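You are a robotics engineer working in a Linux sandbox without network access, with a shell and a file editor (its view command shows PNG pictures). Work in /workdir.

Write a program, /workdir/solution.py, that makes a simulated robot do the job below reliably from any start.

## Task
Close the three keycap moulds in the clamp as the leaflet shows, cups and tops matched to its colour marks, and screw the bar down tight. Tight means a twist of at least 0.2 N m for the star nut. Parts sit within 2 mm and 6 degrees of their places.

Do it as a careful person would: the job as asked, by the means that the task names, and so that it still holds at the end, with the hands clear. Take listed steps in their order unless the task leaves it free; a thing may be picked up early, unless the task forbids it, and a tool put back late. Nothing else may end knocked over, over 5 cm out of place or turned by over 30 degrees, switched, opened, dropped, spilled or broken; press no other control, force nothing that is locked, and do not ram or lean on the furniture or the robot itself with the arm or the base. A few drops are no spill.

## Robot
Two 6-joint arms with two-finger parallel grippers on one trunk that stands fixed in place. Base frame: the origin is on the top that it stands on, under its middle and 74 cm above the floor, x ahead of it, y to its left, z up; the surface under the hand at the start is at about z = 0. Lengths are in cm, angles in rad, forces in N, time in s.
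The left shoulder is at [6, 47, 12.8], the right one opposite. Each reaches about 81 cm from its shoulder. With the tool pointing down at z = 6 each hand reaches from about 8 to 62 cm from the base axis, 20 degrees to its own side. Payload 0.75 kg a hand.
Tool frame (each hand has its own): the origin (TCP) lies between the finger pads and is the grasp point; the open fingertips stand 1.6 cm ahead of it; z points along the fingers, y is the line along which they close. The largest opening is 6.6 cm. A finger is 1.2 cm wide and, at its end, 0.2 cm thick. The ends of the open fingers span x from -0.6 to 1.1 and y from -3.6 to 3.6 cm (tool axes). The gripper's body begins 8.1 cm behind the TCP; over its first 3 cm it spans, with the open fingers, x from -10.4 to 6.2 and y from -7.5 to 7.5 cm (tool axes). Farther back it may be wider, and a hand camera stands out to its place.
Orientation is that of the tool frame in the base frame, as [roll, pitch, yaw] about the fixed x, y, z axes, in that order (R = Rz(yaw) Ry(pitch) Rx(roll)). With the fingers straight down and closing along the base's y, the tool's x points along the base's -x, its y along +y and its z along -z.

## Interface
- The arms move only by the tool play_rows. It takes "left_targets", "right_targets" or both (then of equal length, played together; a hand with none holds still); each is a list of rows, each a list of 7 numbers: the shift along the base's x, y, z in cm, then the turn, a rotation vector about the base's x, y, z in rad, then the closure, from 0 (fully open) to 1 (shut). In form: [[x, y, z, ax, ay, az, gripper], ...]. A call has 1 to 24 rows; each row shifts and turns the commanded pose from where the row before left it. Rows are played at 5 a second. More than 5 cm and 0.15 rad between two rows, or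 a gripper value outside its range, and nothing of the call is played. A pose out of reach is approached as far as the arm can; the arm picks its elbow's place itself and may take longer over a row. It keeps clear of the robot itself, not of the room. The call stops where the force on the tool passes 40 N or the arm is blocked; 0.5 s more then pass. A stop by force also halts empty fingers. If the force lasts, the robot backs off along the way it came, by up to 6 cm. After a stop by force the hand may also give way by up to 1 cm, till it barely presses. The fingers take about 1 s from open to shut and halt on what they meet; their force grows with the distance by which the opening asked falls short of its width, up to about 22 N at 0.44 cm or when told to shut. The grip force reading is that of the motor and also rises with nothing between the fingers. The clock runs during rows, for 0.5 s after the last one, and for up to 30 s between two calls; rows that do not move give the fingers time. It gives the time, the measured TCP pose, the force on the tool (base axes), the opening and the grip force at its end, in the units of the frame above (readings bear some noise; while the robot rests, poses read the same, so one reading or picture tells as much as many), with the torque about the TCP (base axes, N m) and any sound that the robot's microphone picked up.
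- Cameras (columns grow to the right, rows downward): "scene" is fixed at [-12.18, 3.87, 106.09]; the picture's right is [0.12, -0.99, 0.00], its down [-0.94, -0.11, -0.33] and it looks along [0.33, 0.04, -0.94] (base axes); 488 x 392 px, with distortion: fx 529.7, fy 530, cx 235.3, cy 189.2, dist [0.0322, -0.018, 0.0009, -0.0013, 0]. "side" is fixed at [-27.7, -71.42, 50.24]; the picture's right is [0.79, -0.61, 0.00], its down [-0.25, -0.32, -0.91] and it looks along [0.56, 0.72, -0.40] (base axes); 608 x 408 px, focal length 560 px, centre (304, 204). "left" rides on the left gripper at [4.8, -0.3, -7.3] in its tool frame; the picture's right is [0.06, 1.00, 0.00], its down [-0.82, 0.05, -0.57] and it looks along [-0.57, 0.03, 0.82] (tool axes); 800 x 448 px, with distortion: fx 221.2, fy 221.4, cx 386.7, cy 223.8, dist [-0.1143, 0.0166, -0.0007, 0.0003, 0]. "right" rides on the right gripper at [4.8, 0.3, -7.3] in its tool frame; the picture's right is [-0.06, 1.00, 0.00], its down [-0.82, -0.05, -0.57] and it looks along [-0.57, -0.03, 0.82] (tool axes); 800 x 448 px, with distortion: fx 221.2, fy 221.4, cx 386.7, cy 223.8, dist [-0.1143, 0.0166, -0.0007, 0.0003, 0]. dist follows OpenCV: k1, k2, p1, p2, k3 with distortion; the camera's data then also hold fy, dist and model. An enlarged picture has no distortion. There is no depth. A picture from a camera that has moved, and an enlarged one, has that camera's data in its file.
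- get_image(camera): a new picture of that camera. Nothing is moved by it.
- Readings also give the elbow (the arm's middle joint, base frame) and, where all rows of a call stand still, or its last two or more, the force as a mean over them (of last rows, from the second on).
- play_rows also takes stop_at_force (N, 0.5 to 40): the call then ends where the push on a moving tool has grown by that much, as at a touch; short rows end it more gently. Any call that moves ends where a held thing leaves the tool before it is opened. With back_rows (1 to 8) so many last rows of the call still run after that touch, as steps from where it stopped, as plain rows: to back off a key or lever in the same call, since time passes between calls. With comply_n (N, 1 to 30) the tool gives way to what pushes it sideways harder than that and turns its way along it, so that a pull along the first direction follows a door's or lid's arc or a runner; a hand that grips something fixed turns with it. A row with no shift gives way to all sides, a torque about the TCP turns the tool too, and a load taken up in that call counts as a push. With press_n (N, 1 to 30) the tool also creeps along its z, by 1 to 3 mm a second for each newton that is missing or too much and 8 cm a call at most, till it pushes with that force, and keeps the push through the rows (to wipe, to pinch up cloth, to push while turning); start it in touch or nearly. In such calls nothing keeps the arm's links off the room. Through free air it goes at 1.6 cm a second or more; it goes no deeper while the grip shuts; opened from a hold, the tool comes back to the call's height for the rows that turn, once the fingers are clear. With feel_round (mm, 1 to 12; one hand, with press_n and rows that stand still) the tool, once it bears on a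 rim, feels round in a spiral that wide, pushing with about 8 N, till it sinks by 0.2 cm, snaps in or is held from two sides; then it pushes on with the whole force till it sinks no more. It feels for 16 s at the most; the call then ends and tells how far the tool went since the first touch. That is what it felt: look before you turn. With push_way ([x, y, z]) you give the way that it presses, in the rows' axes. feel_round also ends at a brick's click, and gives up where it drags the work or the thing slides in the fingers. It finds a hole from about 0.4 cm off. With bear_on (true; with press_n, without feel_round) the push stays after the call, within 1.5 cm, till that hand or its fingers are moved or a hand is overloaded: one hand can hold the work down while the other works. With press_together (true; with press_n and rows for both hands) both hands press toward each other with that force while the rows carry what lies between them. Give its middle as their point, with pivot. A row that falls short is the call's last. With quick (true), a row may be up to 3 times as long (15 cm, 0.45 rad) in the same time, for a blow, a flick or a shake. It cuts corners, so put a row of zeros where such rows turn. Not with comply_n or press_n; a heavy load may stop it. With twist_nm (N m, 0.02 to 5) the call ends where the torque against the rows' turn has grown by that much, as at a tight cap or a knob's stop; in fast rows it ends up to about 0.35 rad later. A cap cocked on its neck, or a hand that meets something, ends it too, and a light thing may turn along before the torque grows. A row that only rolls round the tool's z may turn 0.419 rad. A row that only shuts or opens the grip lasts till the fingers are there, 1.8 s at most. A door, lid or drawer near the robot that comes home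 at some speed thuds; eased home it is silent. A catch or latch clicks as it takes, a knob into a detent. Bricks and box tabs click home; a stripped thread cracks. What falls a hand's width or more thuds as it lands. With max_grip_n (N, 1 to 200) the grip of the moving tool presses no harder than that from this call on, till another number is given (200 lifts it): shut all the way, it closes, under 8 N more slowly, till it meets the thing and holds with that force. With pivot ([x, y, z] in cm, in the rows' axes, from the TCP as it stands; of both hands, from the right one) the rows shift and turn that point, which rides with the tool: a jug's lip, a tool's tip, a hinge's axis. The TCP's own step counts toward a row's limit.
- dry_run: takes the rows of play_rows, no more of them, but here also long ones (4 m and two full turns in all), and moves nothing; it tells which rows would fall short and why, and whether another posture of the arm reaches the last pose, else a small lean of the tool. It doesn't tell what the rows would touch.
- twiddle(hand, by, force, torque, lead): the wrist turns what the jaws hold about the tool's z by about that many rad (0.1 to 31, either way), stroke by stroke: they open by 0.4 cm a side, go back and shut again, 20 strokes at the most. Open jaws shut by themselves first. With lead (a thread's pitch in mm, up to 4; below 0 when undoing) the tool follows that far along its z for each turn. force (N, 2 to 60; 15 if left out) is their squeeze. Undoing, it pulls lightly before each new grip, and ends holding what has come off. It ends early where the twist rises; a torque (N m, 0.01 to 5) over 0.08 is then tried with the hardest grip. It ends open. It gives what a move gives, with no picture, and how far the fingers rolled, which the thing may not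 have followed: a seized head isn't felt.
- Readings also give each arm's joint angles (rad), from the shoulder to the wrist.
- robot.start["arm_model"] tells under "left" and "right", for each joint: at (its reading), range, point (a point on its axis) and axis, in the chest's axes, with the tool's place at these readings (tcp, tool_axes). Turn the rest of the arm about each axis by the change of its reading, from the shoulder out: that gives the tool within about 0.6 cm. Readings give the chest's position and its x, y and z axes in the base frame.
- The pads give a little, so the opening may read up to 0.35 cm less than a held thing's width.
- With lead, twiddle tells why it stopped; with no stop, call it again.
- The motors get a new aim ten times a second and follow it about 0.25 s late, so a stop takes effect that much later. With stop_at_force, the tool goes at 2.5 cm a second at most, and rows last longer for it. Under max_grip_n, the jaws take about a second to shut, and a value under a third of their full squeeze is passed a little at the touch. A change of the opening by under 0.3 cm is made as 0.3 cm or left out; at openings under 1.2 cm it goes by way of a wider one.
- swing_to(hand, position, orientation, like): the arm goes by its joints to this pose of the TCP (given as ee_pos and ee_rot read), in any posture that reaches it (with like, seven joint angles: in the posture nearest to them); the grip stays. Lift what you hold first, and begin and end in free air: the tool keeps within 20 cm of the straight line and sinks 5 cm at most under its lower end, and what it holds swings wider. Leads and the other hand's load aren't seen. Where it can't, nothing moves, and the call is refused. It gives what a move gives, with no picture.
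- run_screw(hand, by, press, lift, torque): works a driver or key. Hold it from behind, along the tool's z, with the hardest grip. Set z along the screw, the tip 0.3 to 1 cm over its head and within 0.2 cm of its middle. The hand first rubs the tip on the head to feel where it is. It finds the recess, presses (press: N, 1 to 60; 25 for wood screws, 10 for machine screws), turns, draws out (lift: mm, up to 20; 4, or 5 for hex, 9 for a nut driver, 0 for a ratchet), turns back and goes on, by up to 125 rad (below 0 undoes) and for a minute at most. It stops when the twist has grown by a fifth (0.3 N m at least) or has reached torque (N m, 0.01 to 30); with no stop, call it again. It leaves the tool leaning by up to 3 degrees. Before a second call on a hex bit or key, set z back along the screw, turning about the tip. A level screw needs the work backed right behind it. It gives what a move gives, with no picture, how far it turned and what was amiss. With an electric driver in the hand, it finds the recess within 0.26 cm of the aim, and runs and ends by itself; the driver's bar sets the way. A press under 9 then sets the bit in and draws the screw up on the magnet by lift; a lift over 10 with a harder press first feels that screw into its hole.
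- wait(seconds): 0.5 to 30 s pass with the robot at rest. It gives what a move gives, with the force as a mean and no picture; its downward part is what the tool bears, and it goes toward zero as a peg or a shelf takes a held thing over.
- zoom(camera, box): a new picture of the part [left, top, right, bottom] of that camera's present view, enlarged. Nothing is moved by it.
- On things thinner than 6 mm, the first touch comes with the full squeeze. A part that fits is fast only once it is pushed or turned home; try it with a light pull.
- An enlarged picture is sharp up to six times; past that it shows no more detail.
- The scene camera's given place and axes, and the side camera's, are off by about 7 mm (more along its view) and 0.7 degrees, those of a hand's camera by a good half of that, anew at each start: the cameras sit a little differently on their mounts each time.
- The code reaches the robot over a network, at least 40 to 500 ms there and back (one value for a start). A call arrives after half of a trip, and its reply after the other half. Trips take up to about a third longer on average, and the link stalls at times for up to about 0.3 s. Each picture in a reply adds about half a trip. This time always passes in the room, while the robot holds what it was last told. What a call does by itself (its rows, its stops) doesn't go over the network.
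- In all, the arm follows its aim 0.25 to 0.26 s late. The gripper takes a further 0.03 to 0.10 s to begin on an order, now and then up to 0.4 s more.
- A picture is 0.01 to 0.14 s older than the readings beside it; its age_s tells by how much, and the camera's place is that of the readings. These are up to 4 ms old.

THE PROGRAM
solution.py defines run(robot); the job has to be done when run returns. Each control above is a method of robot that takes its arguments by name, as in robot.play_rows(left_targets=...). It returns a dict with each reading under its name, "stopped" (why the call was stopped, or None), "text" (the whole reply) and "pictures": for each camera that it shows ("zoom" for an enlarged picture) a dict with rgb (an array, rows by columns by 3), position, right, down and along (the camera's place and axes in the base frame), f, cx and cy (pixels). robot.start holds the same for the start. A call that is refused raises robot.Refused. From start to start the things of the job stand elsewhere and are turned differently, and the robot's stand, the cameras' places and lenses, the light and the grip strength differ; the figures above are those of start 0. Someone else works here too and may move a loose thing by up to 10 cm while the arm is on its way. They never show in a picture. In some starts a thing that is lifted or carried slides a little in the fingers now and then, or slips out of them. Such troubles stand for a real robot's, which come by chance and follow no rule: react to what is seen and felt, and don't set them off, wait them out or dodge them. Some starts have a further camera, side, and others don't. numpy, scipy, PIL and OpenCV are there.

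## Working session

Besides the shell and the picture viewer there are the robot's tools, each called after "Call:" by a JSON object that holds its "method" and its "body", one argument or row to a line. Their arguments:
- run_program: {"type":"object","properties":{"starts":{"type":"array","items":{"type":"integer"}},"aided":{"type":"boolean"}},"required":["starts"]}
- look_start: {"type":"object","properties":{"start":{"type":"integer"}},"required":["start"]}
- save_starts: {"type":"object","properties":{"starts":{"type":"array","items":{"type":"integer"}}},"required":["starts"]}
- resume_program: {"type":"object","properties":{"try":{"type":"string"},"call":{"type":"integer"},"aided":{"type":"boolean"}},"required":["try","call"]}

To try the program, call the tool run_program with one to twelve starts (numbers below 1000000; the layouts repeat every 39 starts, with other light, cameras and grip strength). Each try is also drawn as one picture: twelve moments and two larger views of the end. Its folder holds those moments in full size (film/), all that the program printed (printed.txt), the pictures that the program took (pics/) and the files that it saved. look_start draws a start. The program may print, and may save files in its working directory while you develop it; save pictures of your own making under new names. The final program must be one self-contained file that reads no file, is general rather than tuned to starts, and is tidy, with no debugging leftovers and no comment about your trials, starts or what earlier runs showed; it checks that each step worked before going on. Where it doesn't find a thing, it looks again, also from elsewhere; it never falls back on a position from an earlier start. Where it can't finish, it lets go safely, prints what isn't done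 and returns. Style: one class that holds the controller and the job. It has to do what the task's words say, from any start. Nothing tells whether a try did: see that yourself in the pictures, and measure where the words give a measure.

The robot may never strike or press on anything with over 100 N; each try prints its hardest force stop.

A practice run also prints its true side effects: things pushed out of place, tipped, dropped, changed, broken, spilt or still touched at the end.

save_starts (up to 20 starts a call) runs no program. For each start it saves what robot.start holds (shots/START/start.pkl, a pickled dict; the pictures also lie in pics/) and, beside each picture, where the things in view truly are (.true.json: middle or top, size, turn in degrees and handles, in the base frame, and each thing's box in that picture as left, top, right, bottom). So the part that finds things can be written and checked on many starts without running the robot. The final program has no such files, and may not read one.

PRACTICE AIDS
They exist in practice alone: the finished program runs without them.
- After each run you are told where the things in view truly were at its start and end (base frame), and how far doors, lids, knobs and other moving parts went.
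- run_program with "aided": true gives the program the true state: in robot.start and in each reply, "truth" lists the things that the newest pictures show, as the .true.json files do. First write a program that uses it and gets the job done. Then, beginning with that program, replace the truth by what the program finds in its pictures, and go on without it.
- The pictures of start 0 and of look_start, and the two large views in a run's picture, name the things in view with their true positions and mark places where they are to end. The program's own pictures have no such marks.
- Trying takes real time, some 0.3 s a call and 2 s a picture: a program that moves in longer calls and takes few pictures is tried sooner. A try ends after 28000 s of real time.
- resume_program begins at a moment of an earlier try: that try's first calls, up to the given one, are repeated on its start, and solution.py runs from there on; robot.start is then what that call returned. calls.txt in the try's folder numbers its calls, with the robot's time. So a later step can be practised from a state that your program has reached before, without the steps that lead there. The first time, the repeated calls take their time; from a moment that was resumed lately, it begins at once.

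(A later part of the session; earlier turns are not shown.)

View /tmp/a.png

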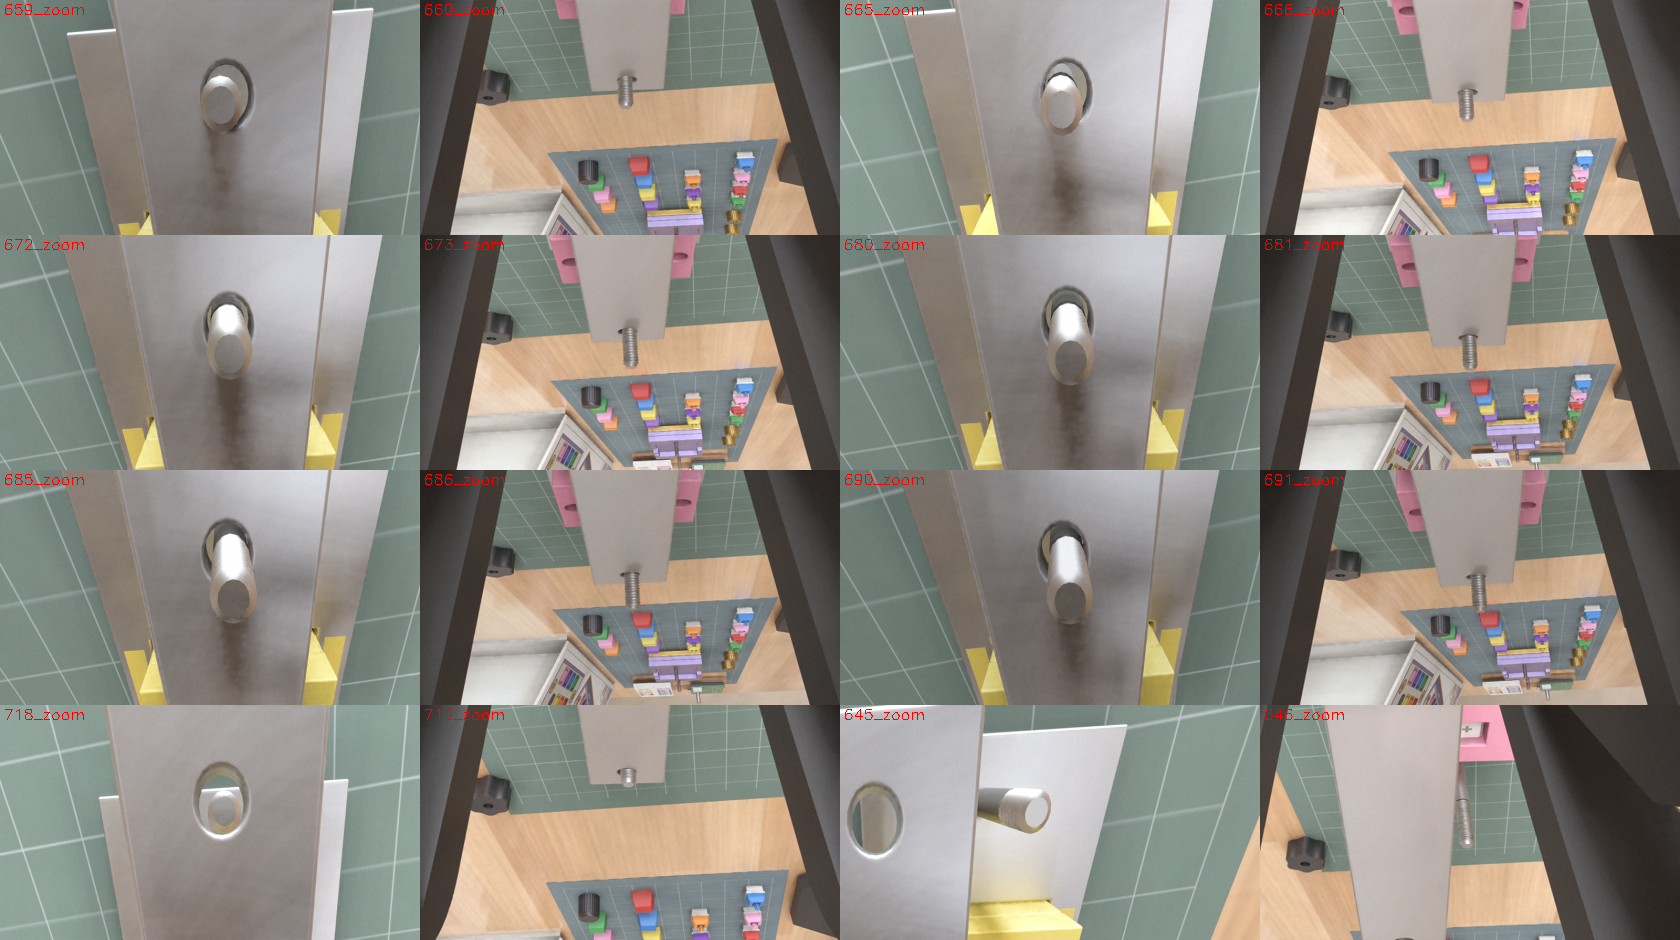

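View /tmp/b.png

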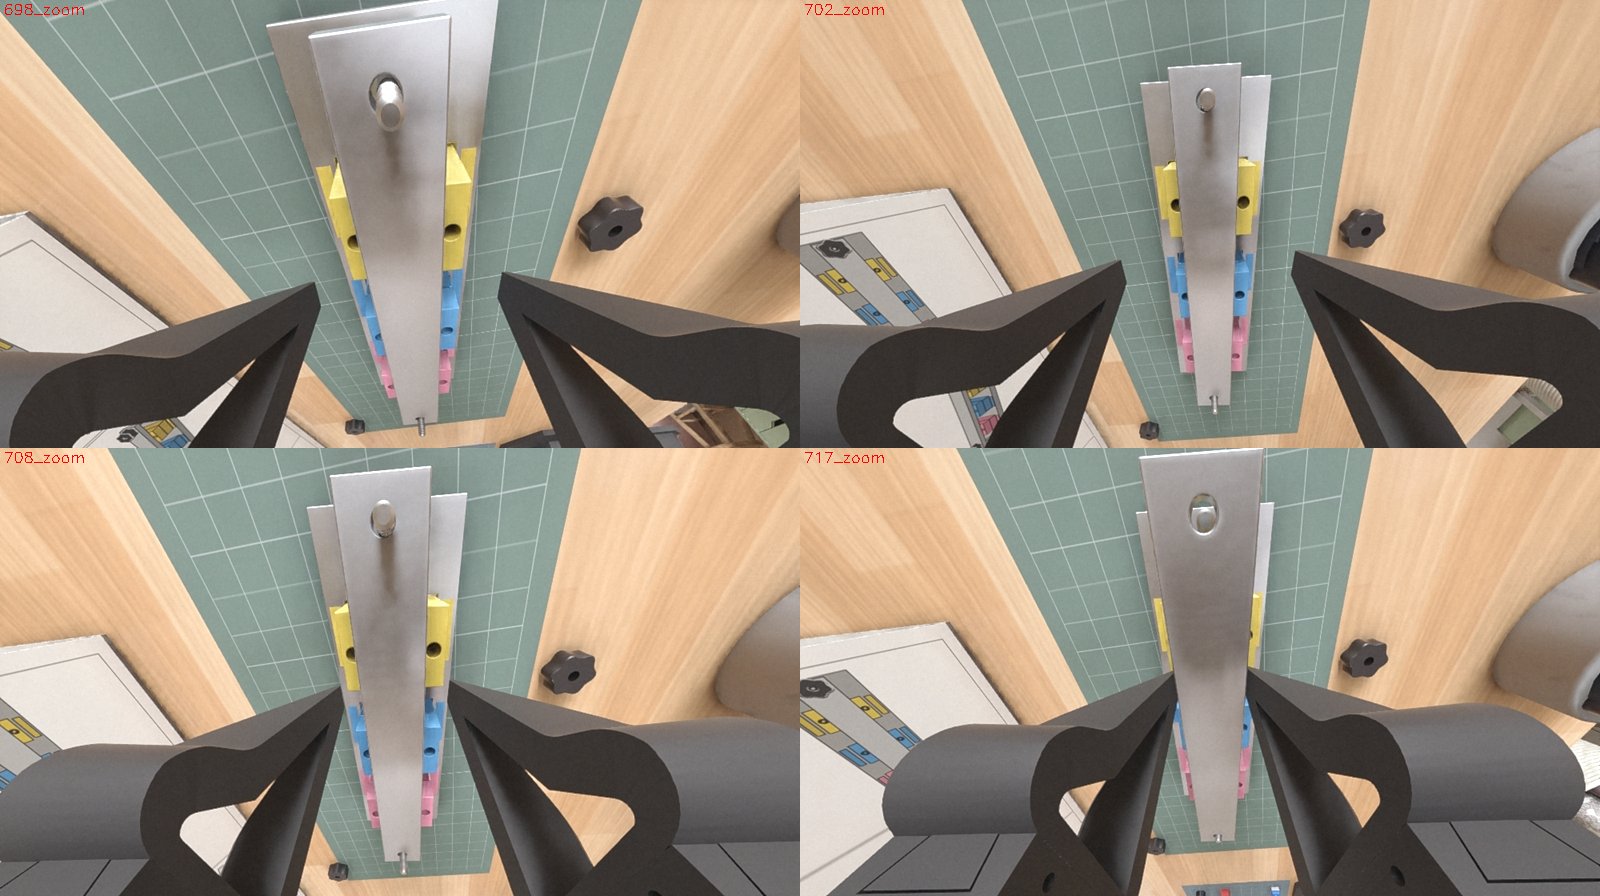

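```bash
cd /workdir && cat dev/devtail.py dev/lib.py; cat src/e_control.py
```

```text
# ================================================================ development only
import pickle, time, sys, os
np.set_printoptions(precision=3, suppress=True, linewidth=200)
def _overlay(view, items, r=10):
    im=np.ascontiguousarray(view.rgb.astype(np.uint8)[...,::-1])
    for form,place in items:
        pts,px,nm=edges_in(view,form,place)
        if len(px)==0: continue
        off,st=steps_across(view,px,nm,5)
        o,s,sc=pick_steps(off,st,np.zeros(len(px)),1.3)
        for p,q in zip(px,sc):
            cv2.circle(im,tuple(np.rint(p*8).astype(int)),r,(0,255,0) if q>0.4 else (0,0,255),-1,cv2.LINE_AA,3)
    return im
KEEP=False
class Counter:
    def __init__(s,robot): s.r=robot; s.n=0; s.start=robot.start; s.Refused=robot.Refused
    def __getattr__(s,k):
        f=getattr(s.r,k)
        def g(**kw):
            s.n+=1; return f(**kw)
        return g
def six(M): return np.r_[M[:3,3],np.degrees(turn_of(M))].round(2)
class Dev(MouldCloser):
    def log(s,*a):
        with open('log.txt','a') as f: print(f'[{s.robot.n} t={s.reading["time"]:.0f}]',*a,file=f)
    def note(s,tag,view=None,thing=None,found=None,*more):
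        if not hasattr(found,'quality'): return s.log(tag,*[x for x in (view,thing,found,*more) if x is not None])
        s.k=getattr(s,'k',0)+1
        s.log(f'#{s.k}',tag,thing.sort.name,six(found.place),f'q={found.quality:.2f} n={found.count}',(found.spread*[10,10,10,57,57,57]).round(2),*more)
        os.makedirs('ov',exist_ok=True)
        if KEEP or found.quality<0.6: pickle.dump(dict(jpg=cv2.imencode('.jpg',view.rgb.astype(np.uint8),[1,97])[1],f=view.f,centre=view.centre,camera=view.camera,solids=view.solids,name=thing.sort.name,stack=tuple((p.sort.name,p.x+p.bearer.x,p.sort.seat+p.bearer.sort.seat) for p in s.stacked()),found=found.place,place=thing.place),open(f'ov/{s.k:03d}_{tag}_{thing.sort.name}.pkl','wb'))
        cv2.imwrite(f'ov/{s.k:03d}_{tag}_{thing.sort.name}.jpg',_overlay(view,[(STUD_ENDS if tag=='studs' else s.stack(s.stacked()) if thing is s.clamp and tag!='bearer' else next((s.held_form(a) for a in s.arms if a.load is thing),thing.sort.form),found.place)]))
    def checkpoint(s,name):
        d={k:v for k,v in s.__dict__.items() if k!='robot'}
        pickle.dump(d,open(f'ck_{name}.pkl','wb')); s.log('checkpoint',name)
    @classmethod
    def restore(cls,robot,path):
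        s=cls.__new__(cls); s.__dict__.update(pickle.load(open(path,'rb'))); s.robot=robot
        for t in [s.clamp,*s.parts]: t.sort=SORTS[t.sort.name]
        vars(s).setdefault('blanks',{n:[] for n in SORTS})
        if 'left_ee_pos' in robot.start: s.reading=robot.start
        return s
    def force(s,arm): return np.r_[s.reading[f'{arm.name}_wrist_force'],s.reading[f'{arm.name}_ft_torque']]
    def err(s,arm,goal): return (difference(goal,s.tool(arm))*[10,10,10,57.3,57.3,57.3]).round(1)
    def rel(s,part,place): return six(inverse(s.seat_of(part)@upright(yaw=s.turns_off_seat(part,place)))@place)
import glob as _g
_src=''.join(open(_f).read() for _f in sorted(_g.glob('/workdir/src/[a-z]_*.py'))); open('/tmp/all.py','w').write(_src); exec(compile(_src,'/tmp/all.py','exec')); MouldCloser.note=lambda *a:None
np.set_printoptions(precision=3, suppress=True, linewidth=200)
import pickle,json
def six(M): return np.r_[M[:3,3],np.degrees(turn_of(M))].round(2)
def load_view(p):
    d=pickle.load(open(p,'rb')); rgb=cv2.imdecode(d['jpg'],1).astype(np.float32)
    return Record(rgb=rgb,tone=np.log(cv2.GaussianBlur(rgb,(0,0),0.8)+20),**{k:d[k] for k in('f','centre','camera','solids','name','found','place')})
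def load_pic(p):
    j=json.load(open(p[:-4]+'.json')); j['rgb']=cv2.imread(p)[...,::-1]; return view_of(j)
def overlay(view, items, r=10):
    im=np.ascontiguousarray(view.rgb.astype(np.uint8)[...,::-1])
    for form,place in items:
        pts,px,nm=edges_in(view,form,place)
        if len(px)==0: continue
        off,st=steps_across(view,px,nm,5)
        o,s,sc=pick_steps(off,st,np.zeros(len(px)),1.3)
        for p,q in zip(px,sc):
            cv2.circle(im,tuple(np.rint(p*8).astype(int)),r,(0,255,0) if q>0.4 else (0,0,255),-1,cv2.LINE_AA,3)
    return im


# ---------------------------------------------------------------- the controller and the job

FRICTION = np.array([0.0042, 0.0125, 0.0046, 0.0012, 0.002, 0.005])
WRIST_FRICTION = 0.1
TIGHT = 0.2
NUT_DOWN = 5.73
TROUBLES = (LookupError, RuntimeError)
TABLE = (0, 56, -52, 52)
LEANS = (0, 0.2, -0.2, 0.35, -0.35, 0.5, -0.5, 0.7, -0.7, -0.85)
PEEKS = {'bar': ((0, 3, 0), (0, -3, 0), (0, 5, -5)), 'nut': ((-2.3, 0, 0), (0, 0, -4))}

# How far a pose is trusted before a picture is taken: its spread along and about the thing's own axes.
LEVEL = (1.0, 1.0, 0.5, 0.03, 0.03, 0.2)
NEAR = (0.4, 0.4, 0.3, 0.012, 0.012, 0.03)
KNOWN = (0.15, 0.15, 0.15, 0.007, 0.007, 0.007)
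LOOSE = (0.5, 0.5, 0.5, 0.1, 0.1, 0.1)
IN_PLACE = (0.1, 0.1, 0.02, 0.003, 0.003, 0.03)
ON_STUD = (0.3, 0.3, 0.3, 0.02, 0.02, 0.5)
BAR_IN_HAND = (0.3, 0.1, 0.2, 0.005, 0.05, 0.02)


class MouldCloser:
    def __init__(self, robot):
        self.robot = robot
        self.reading = robot.start
        self.arms = [self.arm_from(robot.start, 'left'), self.arm_from(robot.start, 'right')]
        self.scene = robot.start['pictures']['scene']
        self.scene_shift = np.zeros(3)
        self.leaflet = None
        self.blanks = {name: [] for name in SORTS}
        self.clamp = self.thing('clamp')
        self.cups = [self.thing('cup', self.clamp, x) for x in POCKETS]
        self.cores = [self.thing('core', cup) for cup in self.cups]
        self.tops = [self.thing('top', cup) for cup in self.cups]
        self.bar = self.thing('bar', self.clamp)
        self.nuts = [self.thing('nut', self.clamp, x) for x in STUDS]
        self.parts = [*self.cups, *self.cores, *self.tops, self.bar, *self.nuts]

    @staticmethod
    def thing(name, bearer=None, x=0.0):
        return Record(sort=SORTS[name], bearer=bearer, x=x, place=None, tint=np.zeros(2),
                      lost=True, seated=False, home=False, tight=False)

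    def arm_from(self, start, name):
        model, picture = start['arm_model'][name], start['pictures'][name]
        arm = Record(name=name, model=model, lens=picture, error=np.zeros(6), rest=np.zeros(6), lag=np.zeros(6),
                     shoulder=np.add(start['chest position'], model['point'][1]), axis=DOWN[:3, 2],
                     closure=0.0, free=np.inf, load=None, hold=None, sure=True, plan=None, missed=[])
        arm.given_mount = arm.mount = inverse(self.read(arm)) @ camera_of(picture)
        return arm

    # ------------------------------------------------------------ moving

    def read(self, arm):
        angles = self.reading[f'{arm.name}_ee_rot']
        return pose(self.reading[f'{arm.name}_ee_pos'], Rotation.from_euler('xyz', angles).as_matrix())

    def gap(self, arm):
        return self.reading[f'{arm.name}_finger_gap']

    def push_on(self, arm):
        return self.reading[f'{arm.name}_wrist_force'][2]

    def borne(self, arm):
        """Whether something pushes the hand up, clearly more than on its last way down through the air."""
        return self.push_on(arm) > arm.free + 7

    def arm_axes(self, arm):
        return np.kron(np.eye(2), turn((0, 0, heading(arm.shoulder, self.read(arm)[:3, 3]))))

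    def tool(self, arm, read=None):
        """Where the tool truly is: the reading, with the error that the hand's camera has shown."""
        return advanced(self.read(arm) if read is None else read, self.arm_axes(arm) @ arm.error)

    def effects(self, arm):
        return joint_effects(arm.model, self.reading[f'{arm.name}_joint angles'])

    def play(self, arm, steps, **options):
        """Plays the steps of one hand. Tells why it was stopped, if it was."""
        rows = []
        for step in steps:
            wanted = arm.rest + step
            row = np.r_[wanted[:3].round(2), wanted[3:].round(3)]
            arm.rest, arm.axis = wanted - row, turn(row[3:]) @ arm.axis
            rows.append([*map(float, row), arm.closure])
        for first in range(0, len(rows), 24):
            self.reading = self.robot.play_rows(**{f'{arm.name}_targets': rows[first:first + 24]}, **options)
            if self.reading['stopped']:
                self.note('stopped', self.reading['stopped'], self.gap(arm), self.force(arm))
                arm.lag = np.zeros(6)
                break
        if arm.load and not self.holds(arm):
            raise RuntimeError(f'the {arm.load.sort.name} is not in the {arm.name} hand')
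        return self.reading['stopped']

    def command_anew(self, arm):
        """Gives the hand its pose outright, a little higher, so that the axis of its command is known."""
        here = self.read(arm)
        position = here[:3, 3] + (*0.5 * unit(arm.shoulder[:2] - here[:2, 3]), 1.5)
        self.reading = self.robot.swing_to(hand=arm.name, position=position.tolist(),
                                           orientation=Rotation.from_matrix(here[:3, :3]).as_euler('xyz').tolist(),
                                           like=list(self.reading[f'{arm.name}_joint angles']))
        arm.axis, arm.rest, arm.lag = here[:3, 2], np.zeros(6), np.zeros(6)

    def nudge(self, arm, error, pace=1.5):
        """Moves the tool by a short step, and each joint that takes part through its friction first."""
        effects, before = self.effects(arm), self.read(arm)
        change = np.linalg.solve(effects, error)
        driven, edge = abs(change) > 0.0006, np.sign(change) * FRICTION
        slack = effects @ np.where(driven, edge - arm.lag, 0)
        count = int(max(length(error[:3]) / pace, length(error[3:]) / 0.08)) + 1
        stopped = self.play(arm, [error / count + slack * (row == 0) for row in range(count)] + [np.zeros(6)])
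        if not stopped:
            arm.lag += np.linalg.solve(effects, error + slack - difference(self.read(arm), before))
            arm.lag += driven * min(0.4 + 0.4 * length(error[:3]), 1) * (edge - arm.lag)
        return stopped

    def relax(self, arm):
        """Takes the strain out of the joints, so that the hand stays where it is when it lets go."""
        self.play(arm, [-self.effects(arm) @ arm.lag, np.zeros(6)])
        arm.lag = np.zeros(6)

    def steer(self, arm, goal, side=0.1, height=0.15, angle=0.012, tries=6):
        """Brings the tool to a pose nearby. Tells whether it got within the given distances."""
        for attempt in range(tries + 1):
            error = difference(goal, self.tool(arm))
            good = length(error[:2]) < side, abs(error[2]) < height, length(error[3:]) < angle
            if all(good) or attempt == tries or self.borne(arm):
                return all(good)
            if good[1]:
                error[2] = 0
            if good[2]:
                effects = self.effects(arm)[:, :3]
                error = effects @ np.linalg.solve(effects[:3], error[:3])
            self.unhindered(arm, self.nudge(arm, error))

    @staticmethod
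    def unhindered(arm, stopped):
        if stopped:
            raise RuntimeError(f'the {arm.name} hand was stopped on its way: {stopped}')

    def set_gap(self, arm, gap, **options):
        arm.closure = float(np.clip(1 - gap / WIDEST, 0, 1))
        self.play(arm, [np.zeros(6)] * 2, **options)

    def follow(self, arm, poses):
        arm.free = np.inf
        steps = [difference(b, a) for a, b in zip([self.tool(arm)] + poses, poses)]
        stopped = self.play(arm, steps)
        to_joints = np.linalg.pinv(self.effects(arm))
        for step in [] if stopped else steps:
            arm.lag = np.clip(arm.lag + to_joints @ step, -FRICTION, FRICTION)
        return stopped

    # ------------------------------------------------------------ keeping clear

    def obstacles(self, without=()):
        """Points on all that the hands must not meet."""
        points = [post((0, 0), 5.2, (1, 3)), post((0, 0), 3.5, range(5, 40, 2))]
        for arm in self.arms:
            points += [post(arm.shoulder, radius, range(1, 17, 3)) for radius in (7, 10.5)]
        if self.leaflet is not None:
            face = [on_leaflet(x, up) for x in np.arange(21, -46, -1.5) for up in np.arange(0, 30.1, 1.5)]
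            back = [(21, 19.3 - y * 0.43, z) for x, y, z in face if x == 21]
            points.append(carry(self.leaflet, face + back))
        for thing in self.lying(without):
            points.append(carry(thing.place, thing.sort.form.edges[::2, :3]))
            if thing is self.clamp:
                points.append(carry(thing.place, [(x, 0, z) for x in STUDS for z in np.arange(1.2, 7, 0.4)]))
        return np.vstack(points)

    def lying(self, without=()):
        left_out = [*without, *(arm.load for arm in self.arms)]
        return [thing for thing in [self.clamp, *self.parts]
                if not thing.lost and not any(thing is other for other in left_out)]

    @staticmethod
    def room(arm, tool, solids, points):
        """The least distances from the points: of the given solids (tool frame), and of the hand's body and forearm."""
        local = carry(inverse(tool), points)
        near = local[np.linalg.norm(local, axis=1) < 27]
        upper = carry(inverse(forearm(arm.shoulder, tool)), points[points[:, 2] > 17])
        bulk = [distance_to(planes, near).min(initial=9) for planes in HAND_BODY]
        return (min(distance_to(planes, near).min(initial=9) for planes in solids),
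                min(*bulk, distance_to(FOREARM[0], upper).min(initial=9), carry(tool, HAND_CORNERS)[:, 2].min()))

    def carried(self, arm):
        solids = finger_solids(self.gap(arm))
        return solids + placed(self.held_form(arm).solids, arm.hold) if arm.load else solids

    def route(self, arm, goal):
        """The poses of the best way to the goal: up, across, if need be by way of the open table, and down."""
        start, points, solids = self.tool(arm), self.obstacles(), self.carried(arm)
        middle = (start[:3, 3] + goal[:3, 3]) / 2
        detours = [[], [(19, np.clip(middle[1], -28, 28))], [(28, np.clip(middle[1], -35, 35))]]
        options = []
        for height, detour in product((0, 8, 11, 14, 20, 28), detours):
            ends = [raised(each, max(0, height - each[2, 3])) for each in (start, goal)]
            stops = [pose((x, y, max(end[2, 3] for end in ends)), end[:3, :3]) for x, y in detour for end in ends]
            legs = [start, ends[0], *stops, ends[1], goal]
            poses = [each for a, b in zip(legs, legs[1:]) if length(difference(b, a)) > 1e-3
                     for each in sweep_between(arm.shoulder, a, b)]
            options.append((len(poses) * 0.02 + height * 0.03 * bool(arm.load), poses))
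        best = Record(cost=np.inf, poses=[goal])
        for cost, poses in sorted(options, key=lambda option: option[0]):
            worst = 0.0
            for each in poses[:-1]:
                if cost + worst >= best.cost:
                    break
                rising = length(each[:2, 3] - start[:2, 3]) < 0.01
                room = min(*self.room(arm, each, solids, points), np.inf if rising else each[2, 3] - 4)
                worst = max(worst, 2 * (2.5 - room), 5 * (stretch(arm.shoulder, each) - 59),
                            16 - length(each[:2, 3] - arm.shoulder[:2]))
            if cost + worst < best.cost:
                best = Record(cost=cost + worst, poses=poses)
        return best.poses

    def travel(self, arm, goal):
        self.unhindered(arm, self.follow(arm, self.route(arm, goal)))
        self.steer(arm, goal, 0.4, 0.4, 0.03, tries=2)

    @staticmethod
    def parking(arm):
        return upright(22, arm.shoulder[1] * 1.19, 25) @ DOWN

    def park(self, arm):
        if length(difference(self.parking(arm), self.tool(arm))[:3]) > 4:
            self.travel(arm, self.parking(arm))

    def make_way(self, arm):
        self.park(self.arms[arm is self.arms[0]])

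    def rise(self, arm, height):
        self.nudge(arm, np.r_[0, 0, height, 0, 0, 0])
        arm.free = np.inf

    # ------------------------------------------------------------ looking

    def look(self, arm, points=None):
        """An enlarged picture of the hand's camera that shows these points, or all that it sees."""
        lens = arm.lens
        size = np.array(lens['rgb'].shape[1::-1], float)
        low, high = np.zeros(2), size
        if points is not None:
            local = carry(inverse(self.tool(arm) @ arm.mount), points)
            ray = local[:, :2] / np.maximum(local[:, 2:], 0.45 * np.linalg.norm(local, axis=1, keepdims=True))
            square = (ray ** 2).sum(axis=1, keepdims=True)
            pixels = lens['f'] * ray * (1 + lens['dist'][0] * square + lens['dist'][1] * square ** 2)
            pixels = np.clip(pixels + [lens['cx'], lens['cy']], 0, size)
            half = size * np.clip((np.ptp(pixels, axis=0) / size).max(), 1 / 5, 1) / 2
            middle = np.clip((pixels.min(axis=0) + pixels.max(axis=0)) / 2, half, size - half)
            low, high = middle - half, middle + half
        view = view_of(self.robot.zoom(camera=arm.name, box=[*map(float, low), *map(float, high)])['pictures']['zoom'])
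        view.read = view.camera @ inverse(arm.given_mount)
        view.camera = self.tool(arm, view.read) @ arm.mount
        return view

    def screen(self, arm, view, thing, within=()):
        """Tells the view what may hide the thing: the fingers, what they hold and the other things."""
        tool = self.tool(arm, view.read)
        view.camera = tool @ arm.mount
        view.solids = placed(finger_solids(self.gap(arm)), tool, 0.08)
        if arm.load and arm.load is not thing:
            view.solids += placed(self.held_form(arm).solids, tool @ arm.hold, 0.08)
        for other in self.lying([thing, thing.bearer, self.clamp, *within]):
            if length(other.place[:3, 3] - tool[:3, 3]) < 18 + other.sort.radius:
                view.solids += placed(other.sort.form.solids, other.place, 0.04)
        if thing.bearer is not None and thing is not arm.load:
            for bearer in (thing.bearer, self.clamp):
                view.solids += placed(bearer.sort.form.solids, bearer.place, -0.05)
        return view

    @staticmethod
    def surroundings(thing, margin, place=None):
        """The corners of a box round a thing."""
        edges = thing.sort.form.edges[:, :3]
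        corners = list(product(*zip(edges.min(axis=0) - [margin, margin, 0], edges.max(axis=0) + [margin, margin, 0])))
        return carry(thing.place if place is None else place, corners)

    def calibrate(self, arm):
        """Finds where the hand's camera truly sits, from how it sees the fingers; if need be against other ground."""
        for angle in (0, 1.2, -2.4, -0.8):
            self.spin(arm, angle, 0.4)
            self.play(arm, [np.zeros(6)] * 2)
            view = view_of(self.robot.zoom(camera=arm.name, box=[250, 130, 550, 298])['pictures']['zoom'])
            view.camera = arm.given_mount = inverse(self.read(arm)) @ view.camera
            offsets = product(sorted(np.arange(-1.6, 1.7, 0.2), key=abs), (0, -0.7, 0.7), (0, -0.7, 0.7))
            places = [pose(view.camera[:3, :3] @ (x, y, z)) for z, x, y in offsets]
            fingers = search(view, finger_outline(self.gap(arm)), places, 0.45, (0.6, 0.6, 0.6, 0.007, 0.007, 0.007))
            self.note('calibrated', fingers.quality)
            if fingers.quality > 0.7:
                arm.mount = inverse(fingers.place) @ arm.given_mount
                return
        raise LookupError(f'the {arm.name} camera does not show the fingers')
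```

```bash
cd /workdir && cat src/f_survey.py; grep -n "SORT\|Sort(" src/b_parts.py
```

```text
    def level(self, arm, view, place):
        """Takes the error of the readings from a thing that stands on the table. Gives the thing's true pose."""
        tool = self.tool(arm, view.read)
        relative = inverse(tool) @ place
        correction = np.r_[0, 0, 0, np.cross(place[:3, 2], (0, 0, 1))]
        correction[2] = -(advanced(tool, correction) @ relative)[2, 3]
        arm.error += self.arm_axes(arm).T @ correction
        place = self.tool(arm, view.read) @ relative
        return upright(*place[:3, 3], yaw_of(place))

    def put(self, thing, place):
        """Notes a new place of a thing, and of what sits on it."""
        for part in self.parts:
            if part.seated and part.bearer is thing:
                self.put(part, place @ inverse(thing.place) @ part.place)
        thing.place, thing.lost = place, False

    def shift_scene(self, shift):
        """Shifts all that lies round the clamp, to keep it in the frame of the hand that last saw the clamp."""
        self.scene_shift += shift
        for part in self.lying([self.clamp, *(part for part in self.parts if part.seated)]):
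            part.place = pose(shift) @ part.place
        if self.leaflet is not None:
            self.leaflet = pose(shift) @ self.leaflet

    def stacked(self):
        return [part for part in (*self.cups, *self.tops, self.bar) if part.seated]

    @staticmethod
    def stack(parts):
        """The shape of the clamp with these parts seated on it."""
        return stack_of(tuple((part.sort.name, part.x + part.bearer.x, part.sort.seat + part.bearer.sort.seat)
                              for part in parts))

    def sight(self, arm, thing, view, reach, span=0.0, trust=LEVEL):
        """Finds a thing on the table, up to reach cm and span rad from where it was. Tells whether it is there."""
        sideways = (0, 1, -1, 2, -2) if thing is self.bar and reach > 1 else [0]
        places = [place @ upright(y=y) for y in sideways for place in turned_copies(thing.sort, thing.place, span)]

        def together_with(parts):
            form = self.stack(parts) if parts else thing.sort.form
            first = search(self.screen(arm, view, thing, parts), form, places, reach, trust)
            if reach <= 2 or first.quality > 0.75:
                return first
            return best_of([first, search(view, form, lookalikes(view, first.place), 1.0, trust, keep=6)])

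        found = together_with(self.stacked() if thing is self.clamp else [])
        if found.quality < 0.65 and thing is self.clamp and self.bar.seated:
            found = best_of([found, together_with([*self.cups, *self.tops])])
        self.note('sight', view, thing, found, colour_of(view, thing.sort, found.place), thing.tint)
        least = 0.52 if thing is self.clamp and self.bar.seated else 0.6
        if found.quality < least or found.count < 60 or tilt_of(found.place) > 0.15:
            return False
        if thing is not self.clamp and not self.looks_like(thing, view, found.place):
            return False
        place = self.level(arm, view, found.place)
        if thing is self.clamp and not all(part.seated for part in self.parts):
            self.shift_scene((place - thing.place)[:3, 3] * [1, 1, 0])
        self.put(thing, place)
        return True

    # ------------------------------------------------------------ searching

    def scene_view(self, area, detail=13):
        """The scene camera's picture of an area of the table, enlarged piece by piece."""
        whole = view_of(self.scene)
        whole.camera[:3, 3] += self.scene_shift
        grid = [(x, y, 0) for x in np.linspace(*area[:2], 15) for y in np.linspace(*area[2:], 27)]
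        pixels, depth = project(whole, grid)
        size = np.array(whole.rgb.shape[1::-1], float)
        pixels = np.clip(pixels, 0, size)
        piece = size * min(whole.f / np.median(depth) / detail, 1)
        first = np.minimum(pixels.min(axis=0), size - piece)
        last = np.maximum(pixels.max(axis=0) - piece, first)
        counts = np.ceil((last - first) / (piece - 4)).astype(int) + 1
        pictures = []
        for corner in product(*(np.linspace(a, b, n) for a, b, n in zip(first, last, counts))):
            if ((pixels >= corner) & (pixels <= corner + piece)).all(axis=1).any():
                box = [*map(float, corner), *map(float, corner + piece)]
                pictures.append(self.robot.zoom(camera='scene', box=box)['pictures']['zoom'])
        view = view_of(stitched(pictures))
        view.camera[:3, 3] += self.scene_shift
        return view

    def looks_like(self, part, view, place):
        """Whether what has the part's outline also has its colour and, if that is the bar, a hole."""
        tint = colour_of(view, part.sort, place)[1:]
        nearest = min(length(tint - other.tint) for other in self.parts if other.sort is part.sort)
        return length(tint - part.tint) <= min(nearest, 0.4) and (part is not self.bar or shows_hole(view, place))

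    def could_be(self, part, view, place, doubts):
        """Whether what was found looks like the part and stands free, where it was missed so many times at most."""
        name, eye, brightness = part.sort.name, view.camera[:3, 3], colour_of(view, part.sort, place)[0]
        if sum(length(place[:3, 3] - self.scene_shift - spot) < 2.5 for spot in self.blanks[name]) > doubts:
            return False
        for other in self.lying([part]):
            centre = carry(inverse(other.place), place[:3, 3])
            if distance_to(other.sort.form.solids[0], np.array([[*centre[:2], 0.4]]))[0] < 0.8:
                return False
        if self.leaflet is not None and hidden_by(LEAFLET_BODY @ inverse(self.leaflet), eye, place[None, :3, 3]):
            return False
        if name == 'top' and fit([view], SHAPES['cup'], place, 0.5, LEVEL).quality > 0.72:
            return False
        if name == 'core' and brightness < 4.8 or name == 'nut' and brightness > 5.0:
            return False
        return self.looks_like(part, view, place)

    def lose(self, part, why):
        """Notes that a part is not to be had where it was thought to be, and breaks off the step."""
        self.blanks[part.sort.name].append(part.place[:3, 3] - self.scene_shift)
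        part.lost = True
        raise RuntimeError(why)

    def discover_clamp(self, view, area):
        guesses = [] if self.clamp.place is None else [self.clamp.place]
        for found in found_in(view, self.clamp.sort, self.stack(self.stacked()), area, guesses)[:1]:
            self.note('discover', view, self.clamp, found)
            yaw = yaw_of(found.place)
            if self.clamp.place is not None:
                yaw = yaw_of(self.clamp.place) + wrap(yaw - yaw_of(self.clamp.place), np.pi)
            else:
                for cup, top in zip(self.cups, self.tops):
                    patch = list(product((cup.x - 0.6, cup.x + 0.6), (-1, 0, 1), [0.8]))
                    cup.tint = top.tint = colour_at(view, carry(found.place, patch))[1:]
            self.put(self.clamp, upright(*found.place[:2, 3], 0, yaw))

    def discover(self, view, area, doubts):
        """Takes from the view the places of the things that are missing."""
        if self.clamp.lost:
            self.discover_clamp(view, area)
        for sort in SORTS.values():
            missing = [part for part in self.parts if part.sort is sort and part.lost and not self.clamp.lost]
            for found in found_in(view, sort, sort.form, area) if missing else []:
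                for part in missing:
                    if part.lost and self.could_be(part, view, found.place, doubts):
                        self.put(part, upright(*found.place[:2, 3], 0, yaw_of(found.place)))
                        self.note('discovered', sort.name, None, None, part.place[:2, 3], found.quality)

    def survey(self):
        for arm in self.arms:
            self.park(arm)
        view = self.scene_view(TABLE)
        leaflet = leaflet_in(view)
        if leaflet is not None:
            self.leaflet = upright(*leaflet[:2, 3], 0, yaw_of(leaflet))
            self.note('leaflet', six(self.leaflet))
        self.discover(view, TABLE, 0)

    def look_out(self, arm, point, yaw):
        """Takes the hand to where its camera sees a point of the table. Tells whether there is such a place."""
        points, back = self.obstacles(), unit(arm.shoulder[:2] - point[:2])
        for distance, height in product(range(3, 22, 3), (18, 24)):
            tool = upright(*point[:2] + distance * back, height, yaw) @ DOWN
            if self.strain(arm, tool, WIDEST, points, 0) < 1.5:
                self.make_way(arm)
                self.travel(arm, tool)
                return True
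        return False

    def find(self, thing):
        """Looks for a missing thing: with the scene camera, then from place to place with the hands' cameras."""
        if thing.lost:
            self.survey()
        spots = [np.array(spot, float) for spot in product((10, 26, 42), (-36, -12, 12, 36))]
        if thing.place is not None:
            spots = sorted([thing.place[:2, 3], *spots], key=lambda spot: length(spot - thing.place[:2, 3]))
        for x, y in spots:
            arm = self.arms[int(y < 0)]
            if thing.lost and self.look_out(arm, np.array([x, y]), heading(arm.shoulder, (x, y))):
                area = (x - 13, x + 13, y - 15, y + 15)
                self.discover(self.look(arm, list(product(area[:2], area[2:], [0]))), area, 1)
        if thing.lost:
            self.blanks[thing.sort.name].clear()
            self.survey()
        if thing.lost:
            raise LookupError(f'a {thing.sort.name} is nowhere to be seen')

    def anchor(self, arm):
        """Lays the arm's frame and the scene camera's together, by the clamp, which both see."""
        self.find(self.clamp)
        before = self.clamp.place
        outward = heading(arm.shoulder, before[:2, 3])
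        if not self.look_out(arm, before[:2, 3], outward + 0.5 * wrap(yaw_of(before) + np.pi / 2 - outward, np.pi)):
            return
        for reach in (3.5, 8):
            view = self.look(arm, self.surroundings(self.clamp, reach + 0.5))
            if self.sight(arm, self.clamp, view, reach, 0.2):
                break
        else:
            self.clamp.lost = True
            raise RuntimeError('the clamp is not where it was')
        arm.error[5] -= wrap(yaw_of(self.clamp.place) - yaw_of(before))
        self.clamp.place = upright(*self.clamp.place[:3, 3], yaw_of(before))
        self.sight(arm, self.clamp, view, 1.0)
        self.note('anchor', arm.name, self.scene_shift, None, arm.error)
55:SORTS = {each.name: each for each in (
```

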